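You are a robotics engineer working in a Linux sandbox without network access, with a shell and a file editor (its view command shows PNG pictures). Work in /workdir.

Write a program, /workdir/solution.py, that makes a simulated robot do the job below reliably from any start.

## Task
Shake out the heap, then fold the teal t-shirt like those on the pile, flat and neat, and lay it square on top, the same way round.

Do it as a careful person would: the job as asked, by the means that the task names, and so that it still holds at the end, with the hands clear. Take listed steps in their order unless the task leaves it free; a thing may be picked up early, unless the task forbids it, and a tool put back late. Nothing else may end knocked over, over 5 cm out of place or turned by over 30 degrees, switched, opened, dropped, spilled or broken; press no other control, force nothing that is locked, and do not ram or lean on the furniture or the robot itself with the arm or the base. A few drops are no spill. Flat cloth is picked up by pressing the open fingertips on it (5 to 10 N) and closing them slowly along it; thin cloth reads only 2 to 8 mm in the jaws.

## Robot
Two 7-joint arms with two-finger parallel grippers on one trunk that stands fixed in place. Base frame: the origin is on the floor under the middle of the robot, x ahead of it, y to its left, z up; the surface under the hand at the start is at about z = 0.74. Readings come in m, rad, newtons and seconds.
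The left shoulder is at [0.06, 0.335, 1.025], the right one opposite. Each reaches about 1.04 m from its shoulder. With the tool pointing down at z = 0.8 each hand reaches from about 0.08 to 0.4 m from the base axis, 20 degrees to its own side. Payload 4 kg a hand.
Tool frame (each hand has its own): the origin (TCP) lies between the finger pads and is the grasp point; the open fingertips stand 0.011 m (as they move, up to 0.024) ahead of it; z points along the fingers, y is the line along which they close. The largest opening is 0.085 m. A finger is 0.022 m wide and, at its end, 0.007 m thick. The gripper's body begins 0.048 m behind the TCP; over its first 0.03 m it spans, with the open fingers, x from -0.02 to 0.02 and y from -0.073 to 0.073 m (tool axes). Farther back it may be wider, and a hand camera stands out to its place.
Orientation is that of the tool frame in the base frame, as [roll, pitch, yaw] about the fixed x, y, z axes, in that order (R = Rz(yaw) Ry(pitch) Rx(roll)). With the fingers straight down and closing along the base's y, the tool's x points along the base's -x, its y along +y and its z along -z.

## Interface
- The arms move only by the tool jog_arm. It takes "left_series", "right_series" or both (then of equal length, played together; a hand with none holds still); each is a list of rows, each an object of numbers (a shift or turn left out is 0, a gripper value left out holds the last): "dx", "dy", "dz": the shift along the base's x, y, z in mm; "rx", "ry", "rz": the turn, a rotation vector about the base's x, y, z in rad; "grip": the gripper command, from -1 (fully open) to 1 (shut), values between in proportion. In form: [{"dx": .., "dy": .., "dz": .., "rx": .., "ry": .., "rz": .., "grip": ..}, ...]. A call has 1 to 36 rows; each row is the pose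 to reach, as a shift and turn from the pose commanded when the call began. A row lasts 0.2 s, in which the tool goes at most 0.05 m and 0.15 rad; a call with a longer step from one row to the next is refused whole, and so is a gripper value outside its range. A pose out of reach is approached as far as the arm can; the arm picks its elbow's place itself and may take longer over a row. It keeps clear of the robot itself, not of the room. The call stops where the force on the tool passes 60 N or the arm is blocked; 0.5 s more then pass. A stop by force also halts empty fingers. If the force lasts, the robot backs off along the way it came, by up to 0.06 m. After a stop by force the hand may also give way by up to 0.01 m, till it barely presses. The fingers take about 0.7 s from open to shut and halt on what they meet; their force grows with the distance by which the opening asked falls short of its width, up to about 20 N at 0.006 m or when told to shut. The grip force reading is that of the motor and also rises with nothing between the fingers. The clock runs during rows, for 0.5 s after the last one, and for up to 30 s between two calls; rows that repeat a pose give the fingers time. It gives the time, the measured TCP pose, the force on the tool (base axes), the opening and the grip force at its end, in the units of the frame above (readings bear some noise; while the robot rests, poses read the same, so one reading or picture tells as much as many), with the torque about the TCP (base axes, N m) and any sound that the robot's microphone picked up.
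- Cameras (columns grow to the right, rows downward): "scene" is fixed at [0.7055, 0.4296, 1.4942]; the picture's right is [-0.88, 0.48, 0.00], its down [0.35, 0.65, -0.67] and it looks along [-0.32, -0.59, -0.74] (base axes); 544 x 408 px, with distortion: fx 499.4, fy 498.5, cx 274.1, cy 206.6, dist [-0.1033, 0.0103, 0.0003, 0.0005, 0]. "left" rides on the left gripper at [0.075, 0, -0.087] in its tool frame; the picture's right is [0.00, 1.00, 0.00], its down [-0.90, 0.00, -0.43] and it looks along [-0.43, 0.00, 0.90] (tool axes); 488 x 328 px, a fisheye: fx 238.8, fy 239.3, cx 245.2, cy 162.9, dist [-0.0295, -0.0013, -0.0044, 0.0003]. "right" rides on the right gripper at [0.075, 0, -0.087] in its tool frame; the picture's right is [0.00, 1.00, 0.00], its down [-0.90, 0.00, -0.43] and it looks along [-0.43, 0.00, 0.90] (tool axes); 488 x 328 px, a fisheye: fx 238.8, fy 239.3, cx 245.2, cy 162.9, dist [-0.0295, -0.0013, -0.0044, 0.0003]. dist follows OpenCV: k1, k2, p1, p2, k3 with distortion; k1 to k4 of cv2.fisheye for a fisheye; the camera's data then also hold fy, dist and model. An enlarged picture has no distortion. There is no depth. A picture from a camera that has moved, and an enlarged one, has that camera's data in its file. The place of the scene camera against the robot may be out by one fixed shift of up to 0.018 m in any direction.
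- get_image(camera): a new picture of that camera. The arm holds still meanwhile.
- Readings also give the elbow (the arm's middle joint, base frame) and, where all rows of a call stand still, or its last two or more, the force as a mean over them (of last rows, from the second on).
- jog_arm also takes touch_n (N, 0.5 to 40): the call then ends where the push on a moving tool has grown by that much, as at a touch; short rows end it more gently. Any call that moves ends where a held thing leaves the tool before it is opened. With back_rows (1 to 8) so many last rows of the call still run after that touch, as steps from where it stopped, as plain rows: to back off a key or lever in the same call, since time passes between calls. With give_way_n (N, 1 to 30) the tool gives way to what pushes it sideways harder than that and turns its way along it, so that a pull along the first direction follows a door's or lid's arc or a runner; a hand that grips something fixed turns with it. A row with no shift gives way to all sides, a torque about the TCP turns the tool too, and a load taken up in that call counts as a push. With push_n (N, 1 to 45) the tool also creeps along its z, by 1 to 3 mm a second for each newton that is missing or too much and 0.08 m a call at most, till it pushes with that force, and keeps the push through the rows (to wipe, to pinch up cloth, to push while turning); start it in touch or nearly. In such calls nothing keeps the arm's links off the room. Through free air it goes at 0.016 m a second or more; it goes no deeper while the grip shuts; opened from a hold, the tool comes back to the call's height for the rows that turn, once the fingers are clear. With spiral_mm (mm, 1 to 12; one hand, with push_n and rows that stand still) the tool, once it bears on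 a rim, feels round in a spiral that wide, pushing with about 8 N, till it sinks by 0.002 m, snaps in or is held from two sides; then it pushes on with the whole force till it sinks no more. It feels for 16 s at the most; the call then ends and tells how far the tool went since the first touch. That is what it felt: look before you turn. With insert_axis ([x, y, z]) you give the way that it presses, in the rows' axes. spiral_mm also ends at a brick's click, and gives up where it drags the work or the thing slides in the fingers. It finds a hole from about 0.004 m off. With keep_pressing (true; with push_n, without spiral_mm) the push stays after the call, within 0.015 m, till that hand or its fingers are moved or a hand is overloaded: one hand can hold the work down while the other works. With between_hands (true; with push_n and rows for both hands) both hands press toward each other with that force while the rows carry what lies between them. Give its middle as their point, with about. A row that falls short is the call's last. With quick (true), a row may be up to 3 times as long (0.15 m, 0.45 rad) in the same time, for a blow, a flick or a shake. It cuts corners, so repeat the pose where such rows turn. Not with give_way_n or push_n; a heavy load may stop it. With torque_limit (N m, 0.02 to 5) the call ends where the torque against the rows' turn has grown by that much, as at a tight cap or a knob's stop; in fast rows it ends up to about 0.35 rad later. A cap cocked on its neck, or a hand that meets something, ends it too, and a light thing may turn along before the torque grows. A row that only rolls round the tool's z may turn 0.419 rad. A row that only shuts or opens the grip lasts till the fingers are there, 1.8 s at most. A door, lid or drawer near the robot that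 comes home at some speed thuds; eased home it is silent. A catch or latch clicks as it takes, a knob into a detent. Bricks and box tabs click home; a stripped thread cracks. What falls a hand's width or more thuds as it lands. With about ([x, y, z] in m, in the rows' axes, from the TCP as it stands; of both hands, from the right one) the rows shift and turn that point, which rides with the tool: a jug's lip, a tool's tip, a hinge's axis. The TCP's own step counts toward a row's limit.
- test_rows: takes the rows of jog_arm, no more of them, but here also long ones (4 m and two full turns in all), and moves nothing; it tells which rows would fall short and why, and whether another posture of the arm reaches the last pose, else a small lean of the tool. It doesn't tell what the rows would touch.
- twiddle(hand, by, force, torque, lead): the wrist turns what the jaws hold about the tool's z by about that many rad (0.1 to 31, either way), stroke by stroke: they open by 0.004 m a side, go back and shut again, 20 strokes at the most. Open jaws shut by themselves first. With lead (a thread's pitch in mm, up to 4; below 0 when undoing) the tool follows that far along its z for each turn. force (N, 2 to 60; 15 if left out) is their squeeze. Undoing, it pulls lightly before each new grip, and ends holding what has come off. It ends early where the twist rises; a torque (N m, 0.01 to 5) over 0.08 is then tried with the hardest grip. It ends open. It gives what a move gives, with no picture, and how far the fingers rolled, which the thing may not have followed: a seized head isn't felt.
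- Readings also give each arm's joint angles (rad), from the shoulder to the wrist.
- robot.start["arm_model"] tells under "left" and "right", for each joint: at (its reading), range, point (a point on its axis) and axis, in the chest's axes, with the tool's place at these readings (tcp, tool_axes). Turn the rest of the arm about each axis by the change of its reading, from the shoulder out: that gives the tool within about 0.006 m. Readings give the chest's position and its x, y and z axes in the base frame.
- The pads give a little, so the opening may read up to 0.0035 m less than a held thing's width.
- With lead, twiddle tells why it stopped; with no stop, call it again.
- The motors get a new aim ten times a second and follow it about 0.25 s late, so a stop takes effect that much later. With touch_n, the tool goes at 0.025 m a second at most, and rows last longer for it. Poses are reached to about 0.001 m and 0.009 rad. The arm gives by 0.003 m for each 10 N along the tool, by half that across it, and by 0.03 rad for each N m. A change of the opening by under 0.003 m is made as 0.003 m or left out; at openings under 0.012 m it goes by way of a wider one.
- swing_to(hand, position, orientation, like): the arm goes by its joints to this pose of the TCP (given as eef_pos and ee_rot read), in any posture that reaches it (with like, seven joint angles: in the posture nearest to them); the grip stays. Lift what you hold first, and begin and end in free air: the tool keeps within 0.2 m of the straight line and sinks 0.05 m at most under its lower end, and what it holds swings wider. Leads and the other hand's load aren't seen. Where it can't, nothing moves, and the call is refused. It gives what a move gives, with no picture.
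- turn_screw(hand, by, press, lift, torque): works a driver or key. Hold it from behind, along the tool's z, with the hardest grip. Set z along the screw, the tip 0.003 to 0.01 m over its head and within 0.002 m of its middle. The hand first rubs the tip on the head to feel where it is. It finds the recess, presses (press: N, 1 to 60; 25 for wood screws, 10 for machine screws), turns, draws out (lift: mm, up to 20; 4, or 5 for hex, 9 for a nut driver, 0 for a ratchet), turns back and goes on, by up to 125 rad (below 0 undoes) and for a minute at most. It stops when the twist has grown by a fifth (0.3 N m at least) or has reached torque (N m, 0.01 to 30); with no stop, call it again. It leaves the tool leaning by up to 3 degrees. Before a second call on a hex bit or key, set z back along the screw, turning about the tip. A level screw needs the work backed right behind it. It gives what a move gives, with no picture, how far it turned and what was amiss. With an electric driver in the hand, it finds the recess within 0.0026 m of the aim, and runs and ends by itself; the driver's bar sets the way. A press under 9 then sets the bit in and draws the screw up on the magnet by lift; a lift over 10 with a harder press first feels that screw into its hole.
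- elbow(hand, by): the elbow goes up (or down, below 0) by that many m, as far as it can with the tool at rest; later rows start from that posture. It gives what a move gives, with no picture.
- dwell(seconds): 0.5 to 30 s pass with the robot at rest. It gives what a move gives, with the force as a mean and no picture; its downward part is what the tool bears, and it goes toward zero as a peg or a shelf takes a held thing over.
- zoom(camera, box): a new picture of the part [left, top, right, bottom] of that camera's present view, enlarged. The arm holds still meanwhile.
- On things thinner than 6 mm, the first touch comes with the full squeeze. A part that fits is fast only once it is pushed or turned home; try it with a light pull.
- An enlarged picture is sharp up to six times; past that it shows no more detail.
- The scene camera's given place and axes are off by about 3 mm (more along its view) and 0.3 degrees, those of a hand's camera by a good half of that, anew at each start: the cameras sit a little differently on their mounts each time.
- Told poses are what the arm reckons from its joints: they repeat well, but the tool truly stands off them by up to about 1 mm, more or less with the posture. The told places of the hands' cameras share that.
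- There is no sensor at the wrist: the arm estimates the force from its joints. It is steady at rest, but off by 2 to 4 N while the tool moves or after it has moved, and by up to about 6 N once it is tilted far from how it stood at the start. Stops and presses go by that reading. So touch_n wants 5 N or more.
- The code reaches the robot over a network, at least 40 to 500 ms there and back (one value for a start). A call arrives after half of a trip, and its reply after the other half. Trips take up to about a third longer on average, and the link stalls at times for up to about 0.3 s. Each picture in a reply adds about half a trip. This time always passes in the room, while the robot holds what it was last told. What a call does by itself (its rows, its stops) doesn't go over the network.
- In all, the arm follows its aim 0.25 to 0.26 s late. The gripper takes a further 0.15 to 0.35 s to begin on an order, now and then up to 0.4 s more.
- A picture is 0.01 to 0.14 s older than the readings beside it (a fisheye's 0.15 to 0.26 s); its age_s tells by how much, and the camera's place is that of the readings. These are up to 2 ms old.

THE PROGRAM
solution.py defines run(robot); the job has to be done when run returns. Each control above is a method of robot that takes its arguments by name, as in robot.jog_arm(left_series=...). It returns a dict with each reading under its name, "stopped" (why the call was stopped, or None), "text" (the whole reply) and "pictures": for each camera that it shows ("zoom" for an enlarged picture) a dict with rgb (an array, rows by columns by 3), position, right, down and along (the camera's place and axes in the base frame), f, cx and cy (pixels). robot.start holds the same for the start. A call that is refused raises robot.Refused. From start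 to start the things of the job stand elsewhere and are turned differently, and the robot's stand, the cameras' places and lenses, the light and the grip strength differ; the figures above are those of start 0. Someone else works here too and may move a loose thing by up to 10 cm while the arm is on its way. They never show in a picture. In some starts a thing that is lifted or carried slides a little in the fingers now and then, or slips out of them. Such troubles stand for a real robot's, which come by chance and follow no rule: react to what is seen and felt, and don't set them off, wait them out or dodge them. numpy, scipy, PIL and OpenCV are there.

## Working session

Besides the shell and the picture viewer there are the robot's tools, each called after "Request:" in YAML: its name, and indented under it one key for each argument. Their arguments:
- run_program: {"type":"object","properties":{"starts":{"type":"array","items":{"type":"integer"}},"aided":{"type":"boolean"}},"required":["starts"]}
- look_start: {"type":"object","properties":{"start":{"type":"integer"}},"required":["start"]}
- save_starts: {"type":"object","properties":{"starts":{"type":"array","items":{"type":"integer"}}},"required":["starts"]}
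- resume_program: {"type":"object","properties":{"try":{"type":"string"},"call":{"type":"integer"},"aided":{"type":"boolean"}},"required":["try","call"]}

Start 0 reads:
clock: 0.0
left_eef_pos: [0.4151, 0.1975, 1.1208]
left_ee_rot: [3.141, 0.0, 3.142]
left_contact_force: [0.0, 0.0, 0.0]
left_ft_torque: [0.0, 0.0, 0.0]
left_width: 0.0851
left_finger_force: 0.1
left_joint angles: [0.052, 0.175, -0.372, 1.438, 0.065, 1.541, 2.721]
left_elbow: [0.1309, 0.332, 1.4402]
right_eef_pos: [0.4423, -0.1257, 1.0549]
right_ee_rot: [3.142, 0.0, -3.141]
right_contact_force: [0.0, 0.0, 0.0]
right_ft_torque: [0.0, 0.0, 0.0]
right_width: 0.0851
right_finger_force: 0.0
right_joint angles: [0.017, 0.38, -0.693, 1.449, 0.244, 1.398, 2.426]
right_elbow: [0.213, -0.3341, 1.4169]
chest position: [0.0002, -0.0001, 1.0249]
chest axes: [[1.0, 0.0004, 0.0], [-0.0004, 1.0, 0.0], [0.0, 0.0, 1.0]]
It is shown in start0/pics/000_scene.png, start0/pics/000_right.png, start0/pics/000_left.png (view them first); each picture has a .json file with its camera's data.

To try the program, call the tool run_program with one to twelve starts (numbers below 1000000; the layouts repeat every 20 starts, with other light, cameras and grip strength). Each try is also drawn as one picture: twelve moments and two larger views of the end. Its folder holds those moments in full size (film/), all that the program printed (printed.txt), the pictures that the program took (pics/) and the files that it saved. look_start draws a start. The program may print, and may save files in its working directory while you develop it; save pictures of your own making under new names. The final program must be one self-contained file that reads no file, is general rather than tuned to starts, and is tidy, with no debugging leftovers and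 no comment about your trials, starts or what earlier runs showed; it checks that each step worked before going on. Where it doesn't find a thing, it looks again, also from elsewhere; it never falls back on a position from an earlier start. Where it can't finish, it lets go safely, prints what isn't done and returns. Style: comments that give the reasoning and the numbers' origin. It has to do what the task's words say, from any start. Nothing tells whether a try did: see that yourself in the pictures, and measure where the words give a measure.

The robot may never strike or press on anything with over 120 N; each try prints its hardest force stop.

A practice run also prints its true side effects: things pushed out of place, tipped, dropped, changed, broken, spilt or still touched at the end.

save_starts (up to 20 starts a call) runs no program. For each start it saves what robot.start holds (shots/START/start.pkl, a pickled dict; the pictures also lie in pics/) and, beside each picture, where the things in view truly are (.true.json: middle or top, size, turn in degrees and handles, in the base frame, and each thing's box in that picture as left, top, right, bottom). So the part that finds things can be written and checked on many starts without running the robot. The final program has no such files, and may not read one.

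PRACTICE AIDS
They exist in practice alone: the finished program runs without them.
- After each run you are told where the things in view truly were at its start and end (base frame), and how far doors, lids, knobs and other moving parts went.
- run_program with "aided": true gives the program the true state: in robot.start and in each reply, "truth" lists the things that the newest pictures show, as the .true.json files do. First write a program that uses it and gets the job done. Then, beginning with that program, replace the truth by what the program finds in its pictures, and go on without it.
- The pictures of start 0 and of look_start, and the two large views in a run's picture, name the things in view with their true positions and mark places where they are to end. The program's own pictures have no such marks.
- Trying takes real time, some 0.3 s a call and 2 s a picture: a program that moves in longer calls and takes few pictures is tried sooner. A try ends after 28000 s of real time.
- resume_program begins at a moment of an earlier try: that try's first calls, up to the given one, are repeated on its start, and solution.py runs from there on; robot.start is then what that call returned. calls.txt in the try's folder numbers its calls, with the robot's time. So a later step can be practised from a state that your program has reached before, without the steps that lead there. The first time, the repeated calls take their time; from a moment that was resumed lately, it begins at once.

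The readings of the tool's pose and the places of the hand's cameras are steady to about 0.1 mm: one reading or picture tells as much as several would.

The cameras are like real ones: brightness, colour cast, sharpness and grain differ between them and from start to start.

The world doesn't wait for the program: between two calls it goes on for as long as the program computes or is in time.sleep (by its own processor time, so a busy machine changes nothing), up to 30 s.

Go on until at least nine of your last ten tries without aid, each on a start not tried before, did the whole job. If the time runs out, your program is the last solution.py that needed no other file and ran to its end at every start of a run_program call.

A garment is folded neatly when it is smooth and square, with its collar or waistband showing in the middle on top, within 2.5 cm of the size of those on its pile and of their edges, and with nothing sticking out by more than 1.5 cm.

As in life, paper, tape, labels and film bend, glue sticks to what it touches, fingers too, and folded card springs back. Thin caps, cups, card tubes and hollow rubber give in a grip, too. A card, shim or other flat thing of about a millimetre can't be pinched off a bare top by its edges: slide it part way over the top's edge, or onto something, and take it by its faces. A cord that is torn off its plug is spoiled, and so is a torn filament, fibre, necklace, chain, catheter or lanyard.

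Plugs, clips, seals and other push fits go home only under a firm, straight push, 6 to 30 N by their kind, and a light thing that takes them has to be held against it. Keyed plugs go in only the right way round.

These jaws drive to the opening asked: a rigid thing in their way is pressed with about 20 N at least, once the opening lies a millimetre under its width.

```bash
cd /workdir; ls -laR . | head -50; cat start0/pics/*.json; nproc; free -g; python3 -c "import cv2,scipy,numpy;print(cv2.__version__,scipy.__version__,numpy.__version__)"; pip list 2>/dev/null
```

```text
.:
total 16
drwxr-xr-x  4 agent agent 4096 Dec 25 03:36 .
drwxr-xr-x 22 root  root  4096 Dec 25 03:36 ..
drwxr-xr-x  2 agent agent 4096 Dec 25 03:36 pics
drwxr-xr-x  3 agent agent 4096 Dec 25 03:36 start0

./pics:
total 8
drwxr-xr-x 2 agent agent 4096 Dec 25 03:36 .
drwxr-xr-x 4 agent agent 4096 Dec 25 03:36 ..

./start0:
total 12
drwxr-xr-x 3 agent agent 4096 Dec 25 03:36 .
drwxr-xr-x 4 agent agent 4096 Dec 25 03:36 ..
drwxr-xr-x 2 agent agent 4096 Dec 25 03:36 pics

./start0/pics:
total 736
drwxr-xr-x 2 agent agent   4096 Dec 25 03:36 .
drwxr-xr-x 3 agent agent   4096 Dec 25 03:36 ..
-rw-r--r-- 1 agent agent    273 Jan  1  1970 000_left.json
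-rw-r--r-- 1 agent agent 192881 Jan  1  1970 000_left.png
-rw-r--r-- 1 agent agent    275 Jan  1  1970 000_right.json
-rw-r--r-- 1 agent agent 218862 Jan  1  1970 000_right.png
-rw-r--r-- 1 agent agent    275 Jan  1  1970 000_scene.json
-rw-r--r-- 1 agent agent 312480 Jan  1  1970 000_scene.png
{"position": [0.3402, 0.1974, 1.2081], "right": [0.0005, 1.0, 0.0015], "down": [0.9032, -0.0011, 0.4291], "along": [0.4291, 0.0011, -0.9032], "f": 238.8, "cx": 245.2, "cy": 162.9, "fy": 239.3, "dist": [-0.0295, -0.0013, -0.0044, 0.0003], "model": "fisheye", "age_s": 0.178}{"position": [0.3672, -0.1267, 1.1419], "right": [-0.0003, 1.0, 0.0007], "down": [0.9029, -0.0001, 0.4299], "along": [0.4299, 0.0008, -0.9029], "f": 238.8, "cx": 245.2, "cy": 162.9, "fy": 239.3, "dist": [-0.0295, -0.0013, -0.0044, 0.0003], "model": "fisheye", "age_s": 0.205}{"position": [0.7055, 0.4296, 1.4942], "right": [-0.8779, 0.4788, 0.0], "down": [0.3543, 0.6497, -0.6725], "along": [-0.322, -0.5904, -0.7401], "f": 499.4, "cx": 274.1, "cy": 206.6, "fy": 498.5, "dist": [-0.1033, 0.0103, 0.0003, 0.0005, 0], "model": "radial", "age_s": 0.123}2
               total        used        free      shared  buff/cache   available
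Mem:               3           0           3           0           0           3
Swap:              0           0           0
4.12.0 1.16.1 2.3.5
```

View /workdir/start0/pics/000_scene.png

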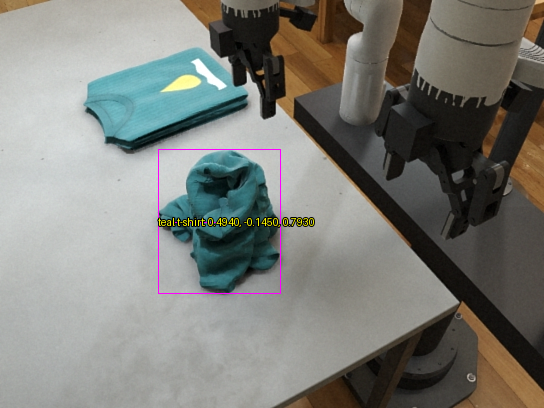

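View /workdir/start0/pics/000_right.png

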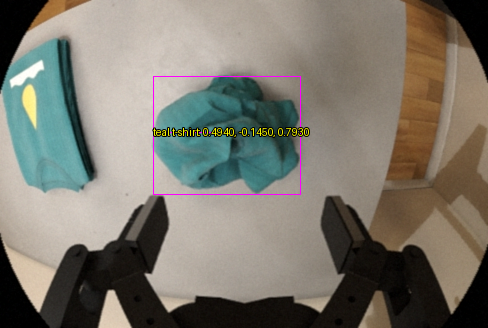

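View /workdir/start0/pics/000_left.png

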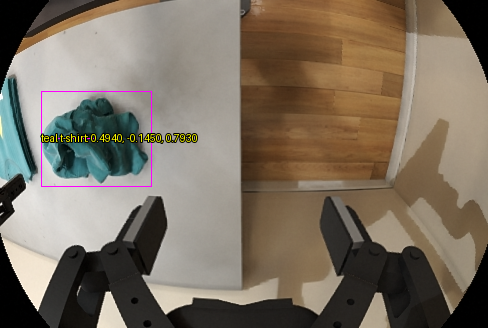

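Request:
save_starts:
  starts: [0,1,2,3,4,5,6,7,8,9,10,11,12,13,14,15,16,17,18,19]

```text
shots/0: start.pkl, pics/000_scene.true.json, pics/000_right.true.json, pics/000_left.true.json
shots/1: start.pkl, pics/000_scene.true.json, pics/000_right.true.json, pics/000_left.true.json
shots/2: start.pkl, pics/000_scene.true.json, pics/000_right.true.json, pics/000_left.true.json
shots/3: start.pkl, pics/000_scene.true.json, pics/000_right.true.json, pics/000_left.true.json
shots/4: start.pkl, pics/000_scene.true.json, pics/000_right.true.json, pics/000_left.true.json
shots/5: start.pkl, pics/000_scene.true.json, pics/000_right.true.json, pics/000_left.true.json
shots/6: start.pkl, pics/000_scene.true.json, pics/000_right.true.json, pics/000_left.true.json
shots/7: start.pkl, pics/000_scene.true.json, pics/000_right.true.json, pics/000_left.true.json
shots/8: start.pkl, pics/000_scene.true.json, pics/000_right.true.json, pics/000_left.true.json
shots/9: start.pkl, pics/000_scene.true.json, pics/000_right.true.json, pics/000_left.true.json
shots/10: start.pkl, pics/000_scene.true.json, pics/000_right.true.json, pics/000_left.true.json
shots/11: start.pkl, pics/000_scene.true.json, pics/000_right.true.json, pics/000_left.true.json
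shots/12: start.pkl, pics/000_scene.true.json, pics/000_right.true.json, pics/000_left.true.json
shots/13: start.pkl, pics/000_scene.true.json, pics/000_right.true.json, pics/000_left.true.json
shots/14: start.pkl, pics/000_scene.true.json, pics/000_right.true.json, pics/000_left.true.json
shots/15: start.pkl, pics/000_scene.true.json, pics/000_right.true.json, pics/000_left.true.json
shots/16: start.pkl, pics/000_scene.true.json, pics/000_right.true.json, pics/000_left.true.json
shots/17: start.pkl, pics/000_scene.true.json, pics/000_right.true.json, pics/000_left.true.json
shots/18: start.pkl, pics/000_scene.true.json, pics/000_right.true.json, pics/000_left.true.json
shots/19: start.pkl, pics/000_scene.true.json, pics/000_right.true.json, pics/000_left.true.json
```

Request:
look_start:
  start: 1

```text
clock: 0.0
left_eef_pos: [0.4805, 0.2541, 1.0373]
left_ee_rot: [-3.141, 0.002, 3.141]
left_contact_force: [0.0, 0.0, 0.0]
left_ft_torque: [0.0, 0.0, 0.0]
left_width: 0.0853
left_finger_force: 0.1
left_joint angles: [-0.384, 0.408, -0.824, 1.513, 0.304, 1.351, 2.677]
left_elbow: [0.2081, 0.3981, 1.4132]
right_eef_pos: [0.4416, -0.1288, 1.1021]
right_ee_rot: [-3.142, 0.0, -3.142]
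right_contact_force: [0.0, 0.0, 0.0]
right_ft_torque: [0.0, 0.0, 0.0]
right_width: 0.0853
right_finger_force: 0.1
right_joint angles: [0.061, 0.344, -0.625, 1.326, 0.199, 1.532, 2.475]
right_elbow: [0.1989, -0.3282, 1.4218]
chest position: [-0.0, -0.0002, 1.0246]
chest axes: [[1.0, 0.0, 0.0], [0.0, 1.0, 0.0], [0.0, 0.0, 1.0]]
pictures: runs/002_start1/pics/000_scene.png, runs/002_start1/pics/000_right.png, runs/002_start1/pics/000_left.png
```

```bash
cd /workdir; ls shots/0 shots/0/pics runs/*; cat shots/0/pics/*.true.json; python3 -c "
import pickle,pprint
s=pickle.load(open('shots/0/start.pkl','rb'))
for k,v in s.items():
    if k=='pictures':
        for c,p in v.items(): print(c,{a:(b if a!='rgb' else b.shape) for a,b in p.items()})
    else: print(k,v)
"
python3 -c "
import cv2,numpy as np
for part in range(2):
  ims=[cv2.imread(f'shots/{i}/pics/000_scene.png') for i in range(part*10,part*10+10)]
  for i,m in enumerate(ims): cv2.putText(m,str(i+part*10),(10,30),0,1,(0,0,255),2)
  ims+= [ims[0]*0]*2
  cv2.imwrite(f'pics/all{part}.png',np.vstack([np.hstack(ims[r*3:r*3+3]) for r in range(4)]))
"
```

```text
runs/002_start1:
pics

shots/0:
pics
start.pkl

shots/0/pics:
000_left.json
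000_left.png
000_left.true.json
000_right.json
000_right.png
000_right.true.json
000_scene.json
000_scene.png
000_scene.true.json
{"time_s": 0.0, "things": [{"name": "teal t-shirt", "centre": [0.494, -0.145, 0.793], "corners": [[0.438, -0.047, 0.753], [0.434, -0.24, 0.838], [0.599, -0.248, 0.757], [0.577, -0.042, 0.747]], "top_z": 0.902, "own_corners": [[0.574, -0.175, 0.742], [0.546, -0.16, 0.742], [0.591, -0.064, 0.751], [0.571, -0.097, 0.748]], "lies_open": 0.11, "neck": [0.465, -0.153, 0.836], "box": [41, 91, 151, 186]}]}{"time_s": 0.0, "things": [{"name": "teal t-shirt", "centre": [0.494, -0.145, 0.793], "corners": [[0.438, -0.047, 0.753], [0.434, -0.24, 0.838], [0.599, -0.248, 0.757], [0.577, -0.042, 0.747]], "top_z": 0.902, "own_corners": [[0.574, -0.175, 0.742], [0.546, -0.16, 0.742], [0.591, -0.064, 0.751], [0.571, -0.097, 0.748]], "lies_open": 0.11, "neck": [0.465, -0.153, 0.836], "box": [153, 76, 300, 194]}]}{"time_s": 0.0, "things": [{"name": "teal t-shirt", "centre": [0.494, -0.145, 0.793], "corners": [[0.438, -0.047, 0.753], [0.434, -0.24, 0.838], [0.599, -0.248, 0.757], [0.577, -0.042, 0.747]], "top_z": 0.902, "own_corners": [[0.574, -0.175, 0.742], [0.546, -0.16, 0.742], [0.591, -0.064, 0.751], [0.571, -0.097, 0.748]], "lies_open": 0.11, "neck": [0.465, -0.153, 0.836], "box": [158, 149, 280, 293]}]}stopped None
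text clock: 0.0
left_eef_pos: [0.4151, 0.1975, 1.1208]
left_ee_rot: [3.141, 0.0, 3.142]
left_contact_force: [0.0, 0.0, 0.0]
left_ft_torque: [0.0, 0.0, 0.0]
left_width: 0.0851
left_finger_force: 0.1
left_joint angles: [0.052, 0.175, -0.372, 1.438, 0.065, 1.541, 2.721]
left_elbow: [0.1309, 0.332, 1.4402]
right_eef_pos: [0.4423, -0.1257, 1.0549]
right_ee_rot: [3.142, 0.0, -3.141]
right_contact_force: [0.0, 0.0, 0.0]
right_ft_torque: [0.0, 0.0, 0.0]
right_width: 0.0851
right_finger_force: 0.0
right_joint angles: [0.017, 0.38, -0.693, 1.449, 0.244, 1.398, 2.426]
right_elbow: [0.213, -0.3341, 1.4169]
chest position: [0.0002, -0.0001, 1.0249]
chest axes: [[1.0, 0.0004, 0.0], [-0.0004, 1.0, 0.0], [0.0, 0.0, 1.0]]
clock 0.0
left_eef_pos [0.4151, 0.1975, 1.1208]
left_ee_rot [3.141, 0.0, 3.142]
left_contact_force [0.0, 0.0, 0.0]
left_ft_torque [0.0, 0.0, 0.0]
left_width 0.0851
left_finger_force 0.1
left_joint angles [0.052, 0.175, -0.372, 1.438, 0.065, 1.541, 2.721]
left_elbow [0.1309, 0.332, 1.4402]
right_eef_pos [0.4423, -0.1257, 1.0549]
right_ee_rot [3.142, 0.0, -3.141]
right_contact_force [0.0, 0.0, 0.0]
right_ft_torque [0.0, 0.0, 0.0]
right_width 0.0851
right_finger_force 0.0
right_joint angles [0.017, 0.38, -0.693, 1.449, 0.244, 1.398, 2.426]
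right_elbow [0.213, -0.3341, 1.4169]
chest position [0.0002, -0.0001, 1.0249]
chest axes [[1.0, 0.0004, 0.0], [-0.0004, 1.0, 0.0], [0.0, 0.0, 1.0]]
scene {'position': array([0.7055, 0.4296, 1.4942]), 'right': array([-0.8779,  0.4788,  0.    ]), 'down': array([ 0.3543,  0.6497, -0.6725]), 'along': array([-0.322 , -0.5904, -0.7401]), 'f': 499.4, 'cx': 274.1, 'cy': 206.6, 'fy': 498.5, 'dist': array([-0.1033,  0.0103,  0.0003,  0.0005,  0.    ]), 'model': 'radial', 'age_s': 0.123, 'rgb': (408, 544, 3)}
right {'position': array([ 0.3672, -0.1267,  1.1419]), 'right': array([-3.e-04,  1.e+00,  7.e-04]), 'down': array([ 9.029e-01, -1.000e-04,  4.299e-01]), 'along': array([ 4.299e-01,  8.000e-04, -9.029e-01]), 'f': 238.8, 'cx': 245.2, 'cy': 162.9, 'fy': 239.3, 'dist': array([-0.0295, -0.0013, -0.0044,  0.0003]), 'model': 'fisheye', 'age_s': 0.205, 'rgb': (328, 488, 3)}
left {'position': array([0.3402, 0.1974, 1.2081]), 'right': array([5.0e-04, 1.0e+00, 1.5e-03]), 'down': array([ 0.9032, -0.0011,  0.4291]), 'along': array([ 0.4291,  0.0011, -0.9032]), 'f': 238.8, 'cx': 245.2, 'cy': 162.9, 'fy': 239.3, 'dist': array([-0.0295, -0.0013, -0.0044,  0.0003]), 'model': 'fisheye', 'age_s': 0.178, 'rgb': (328, 488, 3)}
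arm_model {'left': {'at': [0.05288, 0.17523, -0.3721, 1.43798, 0.0637, 1.5406, 2.72062], 'range': [[-3.05433, 3.05433], [-2.19911, 2.19911], [-3.05433, 3.05433], [0.03491, 2.53073], [-3.05433, 3.05433], [-2.04204, 2.04204], [-3.05433, 3.05433]], 'point': [[0.06, 0.33, -0.1284], [0.0603, 0.3354, 0.0], [0.0973, 0.3398, 0.2072], [0.1313, 0.332, 0.4147], [0.3188, 0.241, 0.4087], [0.4153, 0.1975, 0.4055], [0.4152, 0.1974, 0.238]], 'axis': [[0.0, 0.0, -1.0], [0.0528, 0.9986, 0.0], [0.1742, -0.0092, 0.9847], [0.4067, 0.9114, -0.0634], [0.912, -0.4091, -0.0307], [0.4093, 0.9124, 0.0003], [-0.0003, 0.0004, -1.0]], 'slides': [False, False, False, False, False, False, False], 'tcp': [0.4152, 0.1975, 0.096], 'tool_axes': [[-1.0, 0.0006, 0.0003], [0.0006, 1.0, 0.0004], [-0.0003, 0.0004, -1.0]]}, 'right': {'at': [0.01728, 0.38083, -0.69255, 1.4495, 0.24365, 1.39818, 2.42548], 'range': [[-3.05433, 3.05433], [-2.19911, 2.19911], [-3.05433, 3.05433], [0.03491, 2.53073], [-3.05433, 3.05433], [-2.04204, 2.04204], [-3.05433, 3.05433]], 'point': [[0.06, -0.33, -0.1284], [0.0601, -0.3354, 0.0], [0.1384, -0.3404, 0.1953], [0.2127, -0.3342, 0.3921], [0.3638, -0.1946, 0.3579], [0.4424, -0.1259, 0.3397], [0.4423, -0.1258, 0.1722]], 'axis': [[0.0, 0.0, 1.0], [-0.0172, 0.9999, 0.0], [-0.3717, -0.0064, -0.9283], [-0.6059, 0.7593, 0.2374], [-0.7432, -0.6467, 0.1716], [-0.6565, 0.7543, -0.0002], [-0.0002, 0.0001, 1.0]], 'slides': [False, False, False, False, False, False, False], 'tcp': [0.4423, -0.1258, 0.0302], 'tool_axes': [[-1.0, 0.0, -0.0002], [0.0, 1.0, -0.0001], [0.0002, -0.0001, -1.0]]}}
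```

View /workdir/pics/all0.png

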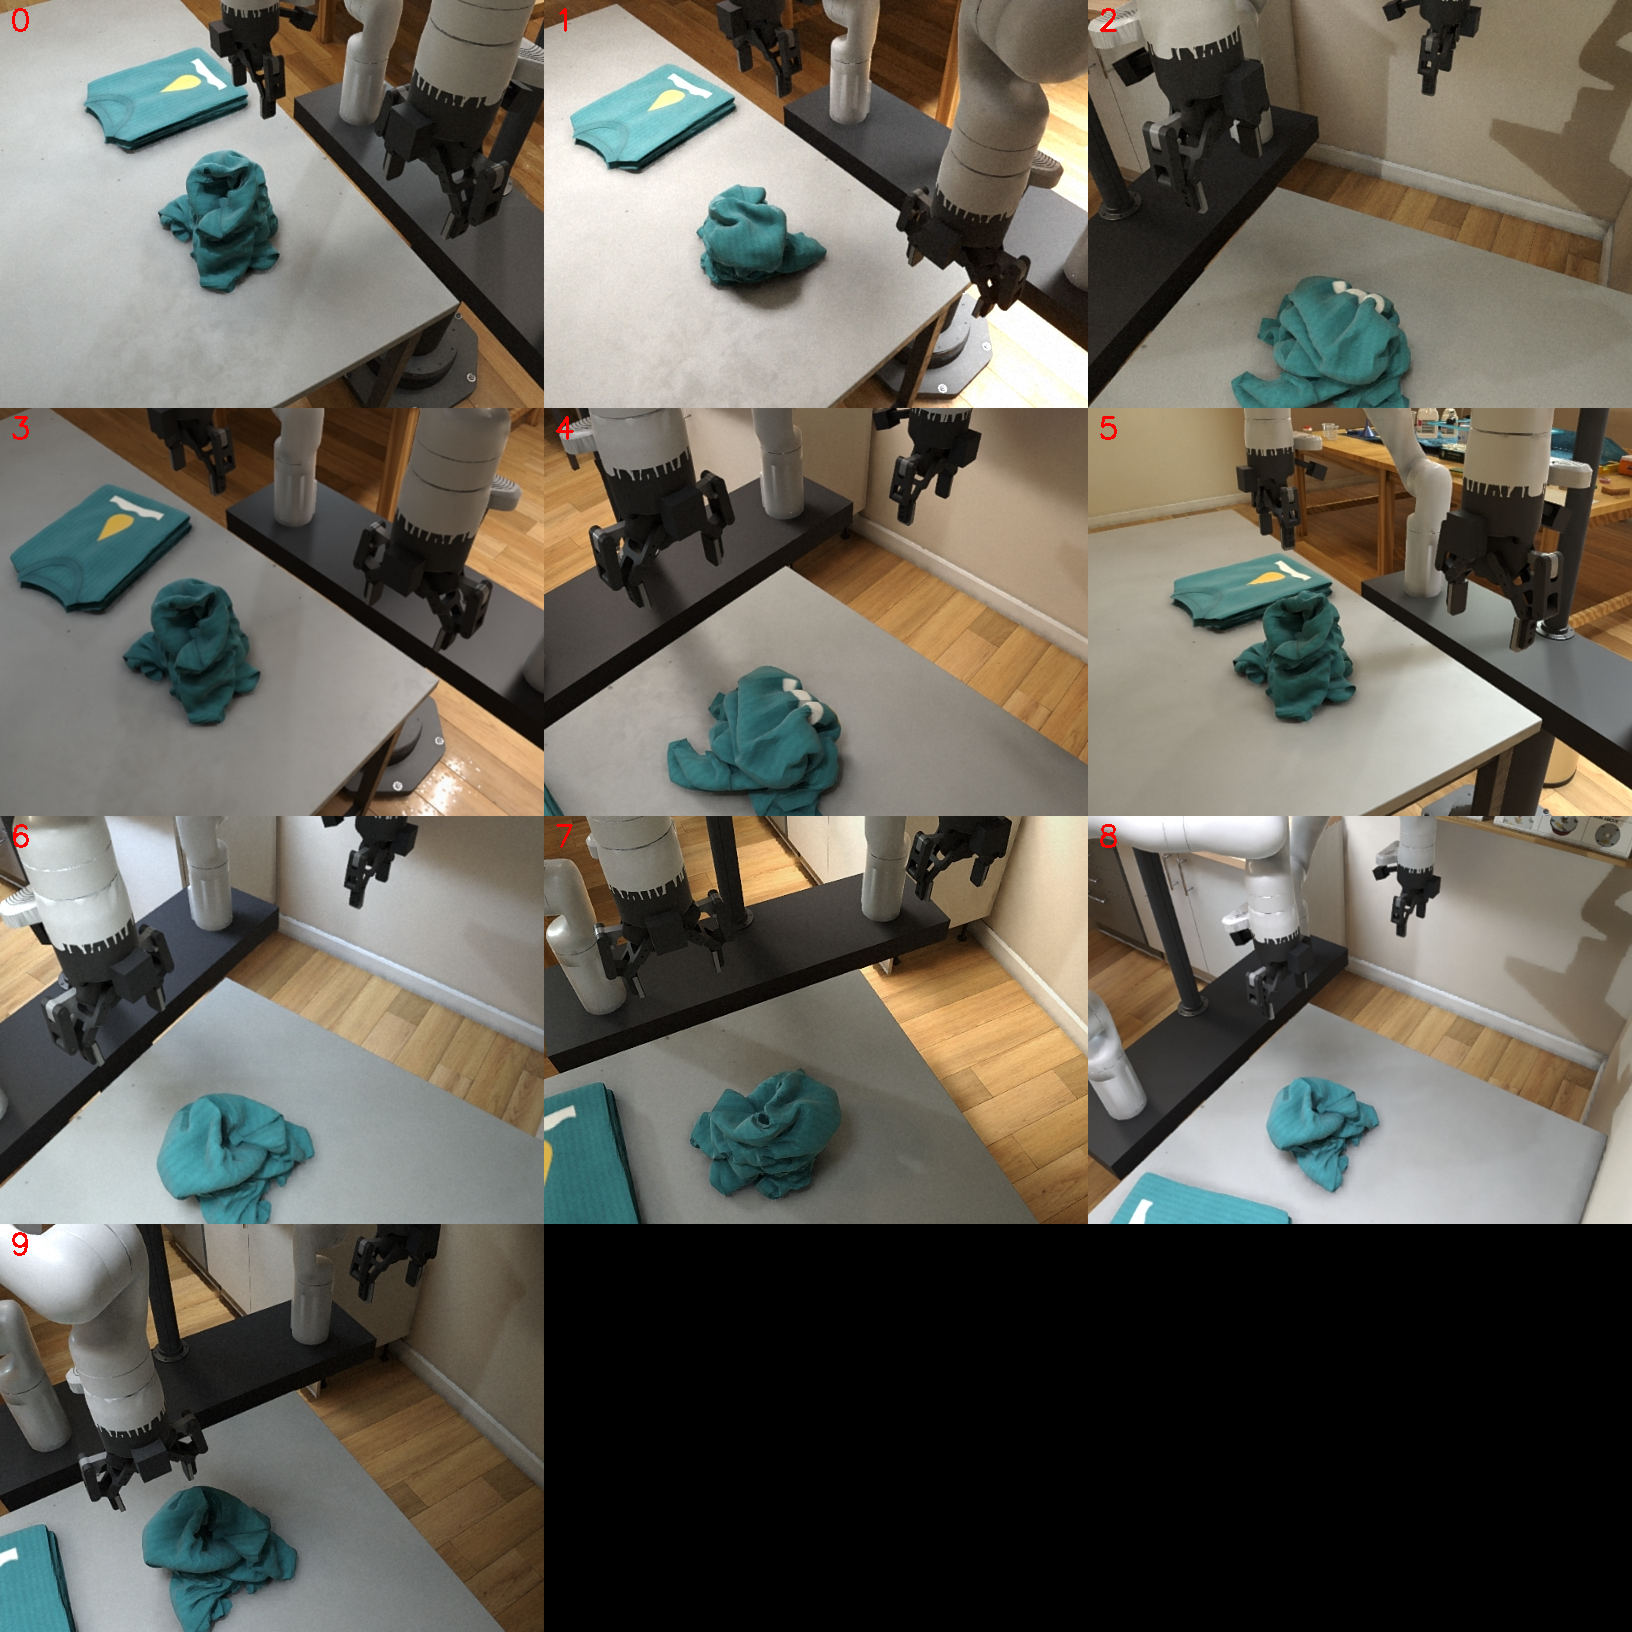

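View /workdir/pics/all1.png

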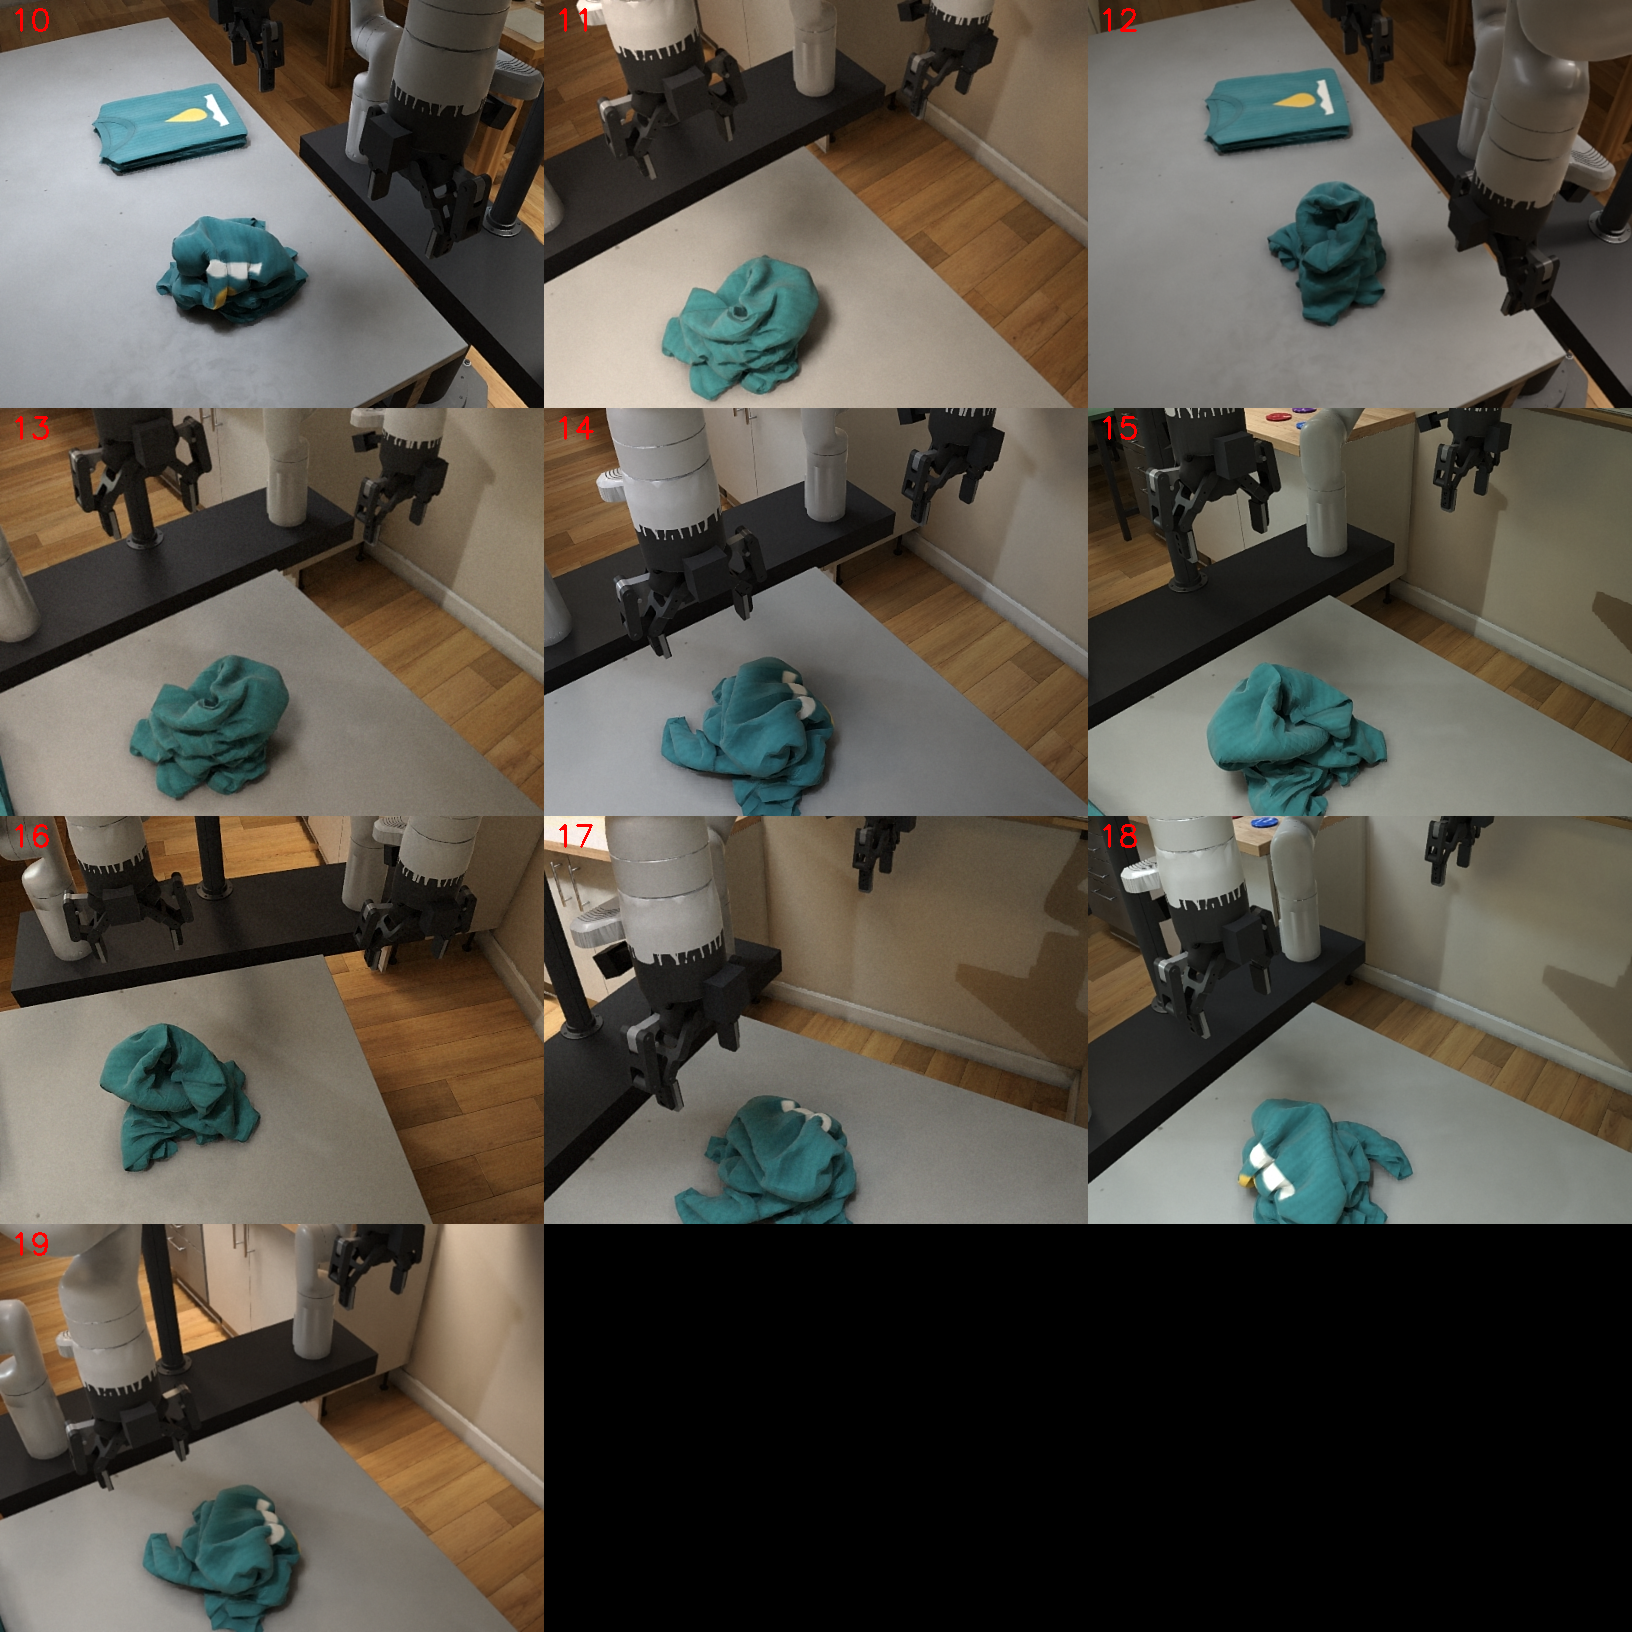

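```bash
cd /workdir; cat > geo.py <<'E'
import numpy as np, cv2, json, pickle
def project(cam,P):
    P=np.asarray(P,float); d=P-np.asarray(cam['position'])
    x=d@np.asarray(cam['right']); y=d@np.asarray(cam['down']); z=d@np.asarray(cam['along'])
    k=cam.get('dist'); m=cam.get('model')
    if m=='fisheye':
        r=np.hypot(x,y)+1e-12; t=np.arctan2(r,z); t2=t*t
        s=t*(1+t2*(k[0]+t2*(k[1]+t2*(k[2]+t2*k[3]))))/r
        u,v=x*s,y*s; ok=t<1.25
    else:
        zz=np.maximum(z,1e-6); u,v=x/zz,y/zz; ok=(z>0)&(u*u+v*v<1.2)
        if k is not None:
            r2=u*u+v*v; g=1+r2*(k[0]+r2*(k[1]+r2*k[4]))
            u,v=u*g+2*k[2]*u*v+k[3]*(r2+2*u*u), v*g+k[2]*(r2+2*v*v)+2*k[3]*u*v
    U=cam['f']*u+cam['cx']; V=cam.get('fy',cam['f'])*v+cam['cy']
    return np.stack([np.where(ok,U,-1e3),np.where(ok,V,-1e3)],-1)
def ortho(cam,z=0.74,x0=0.0,x1=1.2,y0=-1.0,y1=0.4,res=0.002):
    xs=np.arange(x1,x0,-res); ys=np.arange(y1,y0,-res)
    X,Y=np.meshgrid(xs,ys,indexing='ij')
    uv=project(cam,np.stack([X,Y,np.full_like(X,z)],-1)).astype(np.float32)
    return cv2.remap(cam['rgb'],uv[...,0],uv[...,1],cv2.INTER_LINEAR)
def load(png):
    c=json.load(open(png[:-4]+'.json')); c['rgb']=cv2.imread(png)[...,::-1].copy(); return c
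def grid(im,x1=1.2,y1=0.4,res=0.002):
    im=im.copy()
    for x in np.arange(0,1.5,.1):
        r=int(round((x1-x)/res)); cv2.line(im,(0,r),(12,r),(255,0,0),1); cv2.putText(im,'%.1f'%x,(12,r+4),0,.35,(255,0,0))
        for y in np.arange(-1.2,.8,.1):
            cv2.circle(im,(int(round((y1-y)/res)),r),1,(255,0,0),-1)
    for y in np.arange(-1.2,.8,.1):
        c=int(round((y1-y)/res)); cv2.putText(im,'%.1f'%y,(c-12,10),0,.35,(255,0,0))
    return im
def save(n,im): cv2.imwrite(n,im[...,::-1])
E
python3 -c "
from geo import *
ims=[]
for i in range(20):
    s=pickle.load(open(f'shots/{i}/start.pkl','rb'))
    t=json.load(open(f'shots/{i}/pics/000_right.true.json'))['things']
    print(i,s['pictures']['scene']['position'],s['left_eef_pos'],s['right_eef_pos'],[(a['name'],a['centre'],a['top_z'],a['lies_open']) for a in t], min(c[2] for c in t[0]['own_corners']))
    ims.append(grid(ortho(s['pictures']['right'],res=.004),res=.004))
save('pics/o.png',np.vstack([np.hstack(ims[r*5:r*5+5]) for r in range(4)]))
s=pickle.load(open(f'shots/10/start.pkl','rb'))
save('pics/o2.png',np.vstack([np.hstack([grid(ortho(s['pictures'][c],y0=-1.2)) for c in ['scene','right']]),np.hstack([grid(ortho(s['pictures'][c],y0=-1.2)) for c in ['left','right']])]))
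"
```

```text
0 [0.7055 0.4296 1.4942] [0.4151, 0.1975, 1.1208] [0.4423, -0.1257, 1.0549] [('teal t-shirt', [0.494, -0.145, 0.793], 0.902, 0.11)] 0.742
1 [0.8026 0.398  1.5013] [0.4805, 0.2541, 1.0373] [0.4416, -0.1288, 1.1021] [('teal t-shirt', [0.506, -0.135, 0.793], 0.902, 0.11)] 0.742
2 [ 0.7056 -0.4752  1.4301] [0.5125, 0.262, 1.0285] [0.4248, -0.1774, 1.1186] [('teal t-shirt', [0.498, -0.122, 0.78], 0.874, 0.13)] 0.741
3 [0.7791 0.3307 1.5007] [0.4218, 0.1821, 1.082] [0.4199, -0.1877, 1.0909] [('teal t-shirt', [0.494, -0.145, 0.793], 0.902, 0.11)] 0.742
4 [ 0.8103 -0.3388  1.4453] [0.5059, 0.198, 1.0321] [0.4317, -0.1576, 1.0821] [('teal t-shirt', [0.498, -0.122, 0.78], 0.874, 0.13)] 0.741
5 [0.8307 0.5767 1.2952] [0.4726, 0.2675, 1.0434] [0.5138, -0.1769, 1.0177] [('teal t-shirt', [0.494, -0.145, 0.793], 0.902, 0.11)] 0.742
6 [ 0.7414 -0.3922  1.5063] [0.4748, 0.2642, 1.0333] [0.4129, -0.2016, 1.0912] [('teal t-shirt', [0.494, -0.145, 0.793], 0.902, 0.11)] 0.742
7 [ 0.8565 -0.2155  1.5309] [0.4123, 0.2046, 1.0908] [0.419, -0.1894, 1.0931] [('teal t-shirt', [0.506, -0.135, 0.793], 0.902, 0.11)] 0.742
8 [ 0.8969 -0.6124  1.6889] [0.4848, 0.2461, 1.0701] [0.4389, -0.1368, 1.1114] [('teal t-shirt', [0.494, -0.145, 0.793], 0.902, 0.11)] 0.742Traceback (most recent call last):
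  File "<string>", line 7, in <module>
    print(i,s['pictures']['scene']['position'],s['left_eef_pos'],s['right_eef_pos'],[(a['name'],a['centre'],a['top_z'],a['lies_open']) for a in t], min(c[2] for c in t[0]['own_corners']))
                                                                                                            ~^^^^^^^^^
KeyError: 'top_z'
```

View /workdir/pics/o.png

```text
The path /workdir/pics/o.png does not exist. Please provide a valid path.
```

View /workdir/pics/o2.png

```text
The path /workdir/pics/o2.png does not exist. Please provide a valid path.
```

```bash
cd /workdir; python3 -c "
from geo import *
ims=[]
for i in range(20):
    s=pickle.load(open(f'shots/{i}/start.pkl','rb'))
    t=json.load(open(f'shots/{i}/pics/000_right.true.json'))['things']
    if i>=9: print(i,s['pictures']['scene']['position'],[(a['name'],a.get('centre'),a.get('top_z')) if 'top_z' in a else a for a in t])
    ims.append(grid(ortho(s['pictures']['right'],res=.004),res=.004))
save('pics/o.png',np.vstack([np.hstack(ims[r*5:r*5+5]) for r in range(4)]))
s=pickle.load(open(f'shots/10/start.pkl','rb'))
save('pics/o2.png',np.vstack([np.hstack([grid(ortho(s['pictures'][c],y0=-1.2)) for c in ['scene','right']]),np.hstack([grid(ortho(s['pictures'][c],y0=-1.2)) for c in ['left','right']])]))
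"; cat shots/*/pics/*.true.json | grep -o '"name": "[^"]*"' | sort | uniq -c
```

```text
9 [ 0.8692 -0.261   1.542 ] [('teal t-shirt', [0.494, -0.145, 0.793], 0.902), {'name': 'folded t-shirt', 'centre': [0.452, -0.538, 0.769], 'size': [0.286, 0.372, 0.02], 'yaw': -96.0, 'tilt': 0, 'foot_top_z': [0.76, 0.779], 'box': [-1, -34, 160, 187]}, {'name': 'folded t-shirt', 'centre': [0.465, -0.543, 0.749], 'size': [0.286, 0.372, 0.02], 'yaw': -97.0, 'tilt': 0, 'foot_top_z': [0.736, 0.762], 'box': [103, -14, 158, 183]}]
10 [0.7104 0.4341 1.4659] [('teal t-shirt', [0.498, -0.122, 0.78], 0.874)]
11 [ 0.8398 -0.2463  1.4929] [('teal t-shirt', [0.506, -0.135, 0.793], 0.902)]
12 [0.6741 0.3971 1.5096] [('teal t-shirt', [0.494, -0.145, 0.793], 0.902)]
13 [ 0.8968 -0.2962  1.4329] [('teal t-shirt', [0.506, -0.135, 0.793], 0.902)]
14 [ 0.8746 -0.2874  1.4249] [('teal t-shirt', [0.498, -0.122, 0.78], 0.874)]
15 [ 0.8758 -0.4165  1.349 ] [('teal t-shirt', [0.494, -0.145, 0.793], 0.902)]
16 [ 0.9137 -0.089   1.5086] [('teal t-shirt', [0.494, -0.145, 0.793], 0.902)]
17 [ 0.7554 -0.4872  1.4007] [('teal t-shirt', [0.498, -0.122, 0.78], 0.874)]
18 [ 0.7872 -0.4202  1.4201] [('teal t-shirt', [0.502, -0.158, 0.781], 0.874)]
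19 [ 0.9137 -0.2957  1.4823] [('teal t-shirt', [0.498, -0.122, 0.78], 0.874)]
      6 "name": "folded t-shirt"
     60 "name": "teal t-shirt"
```

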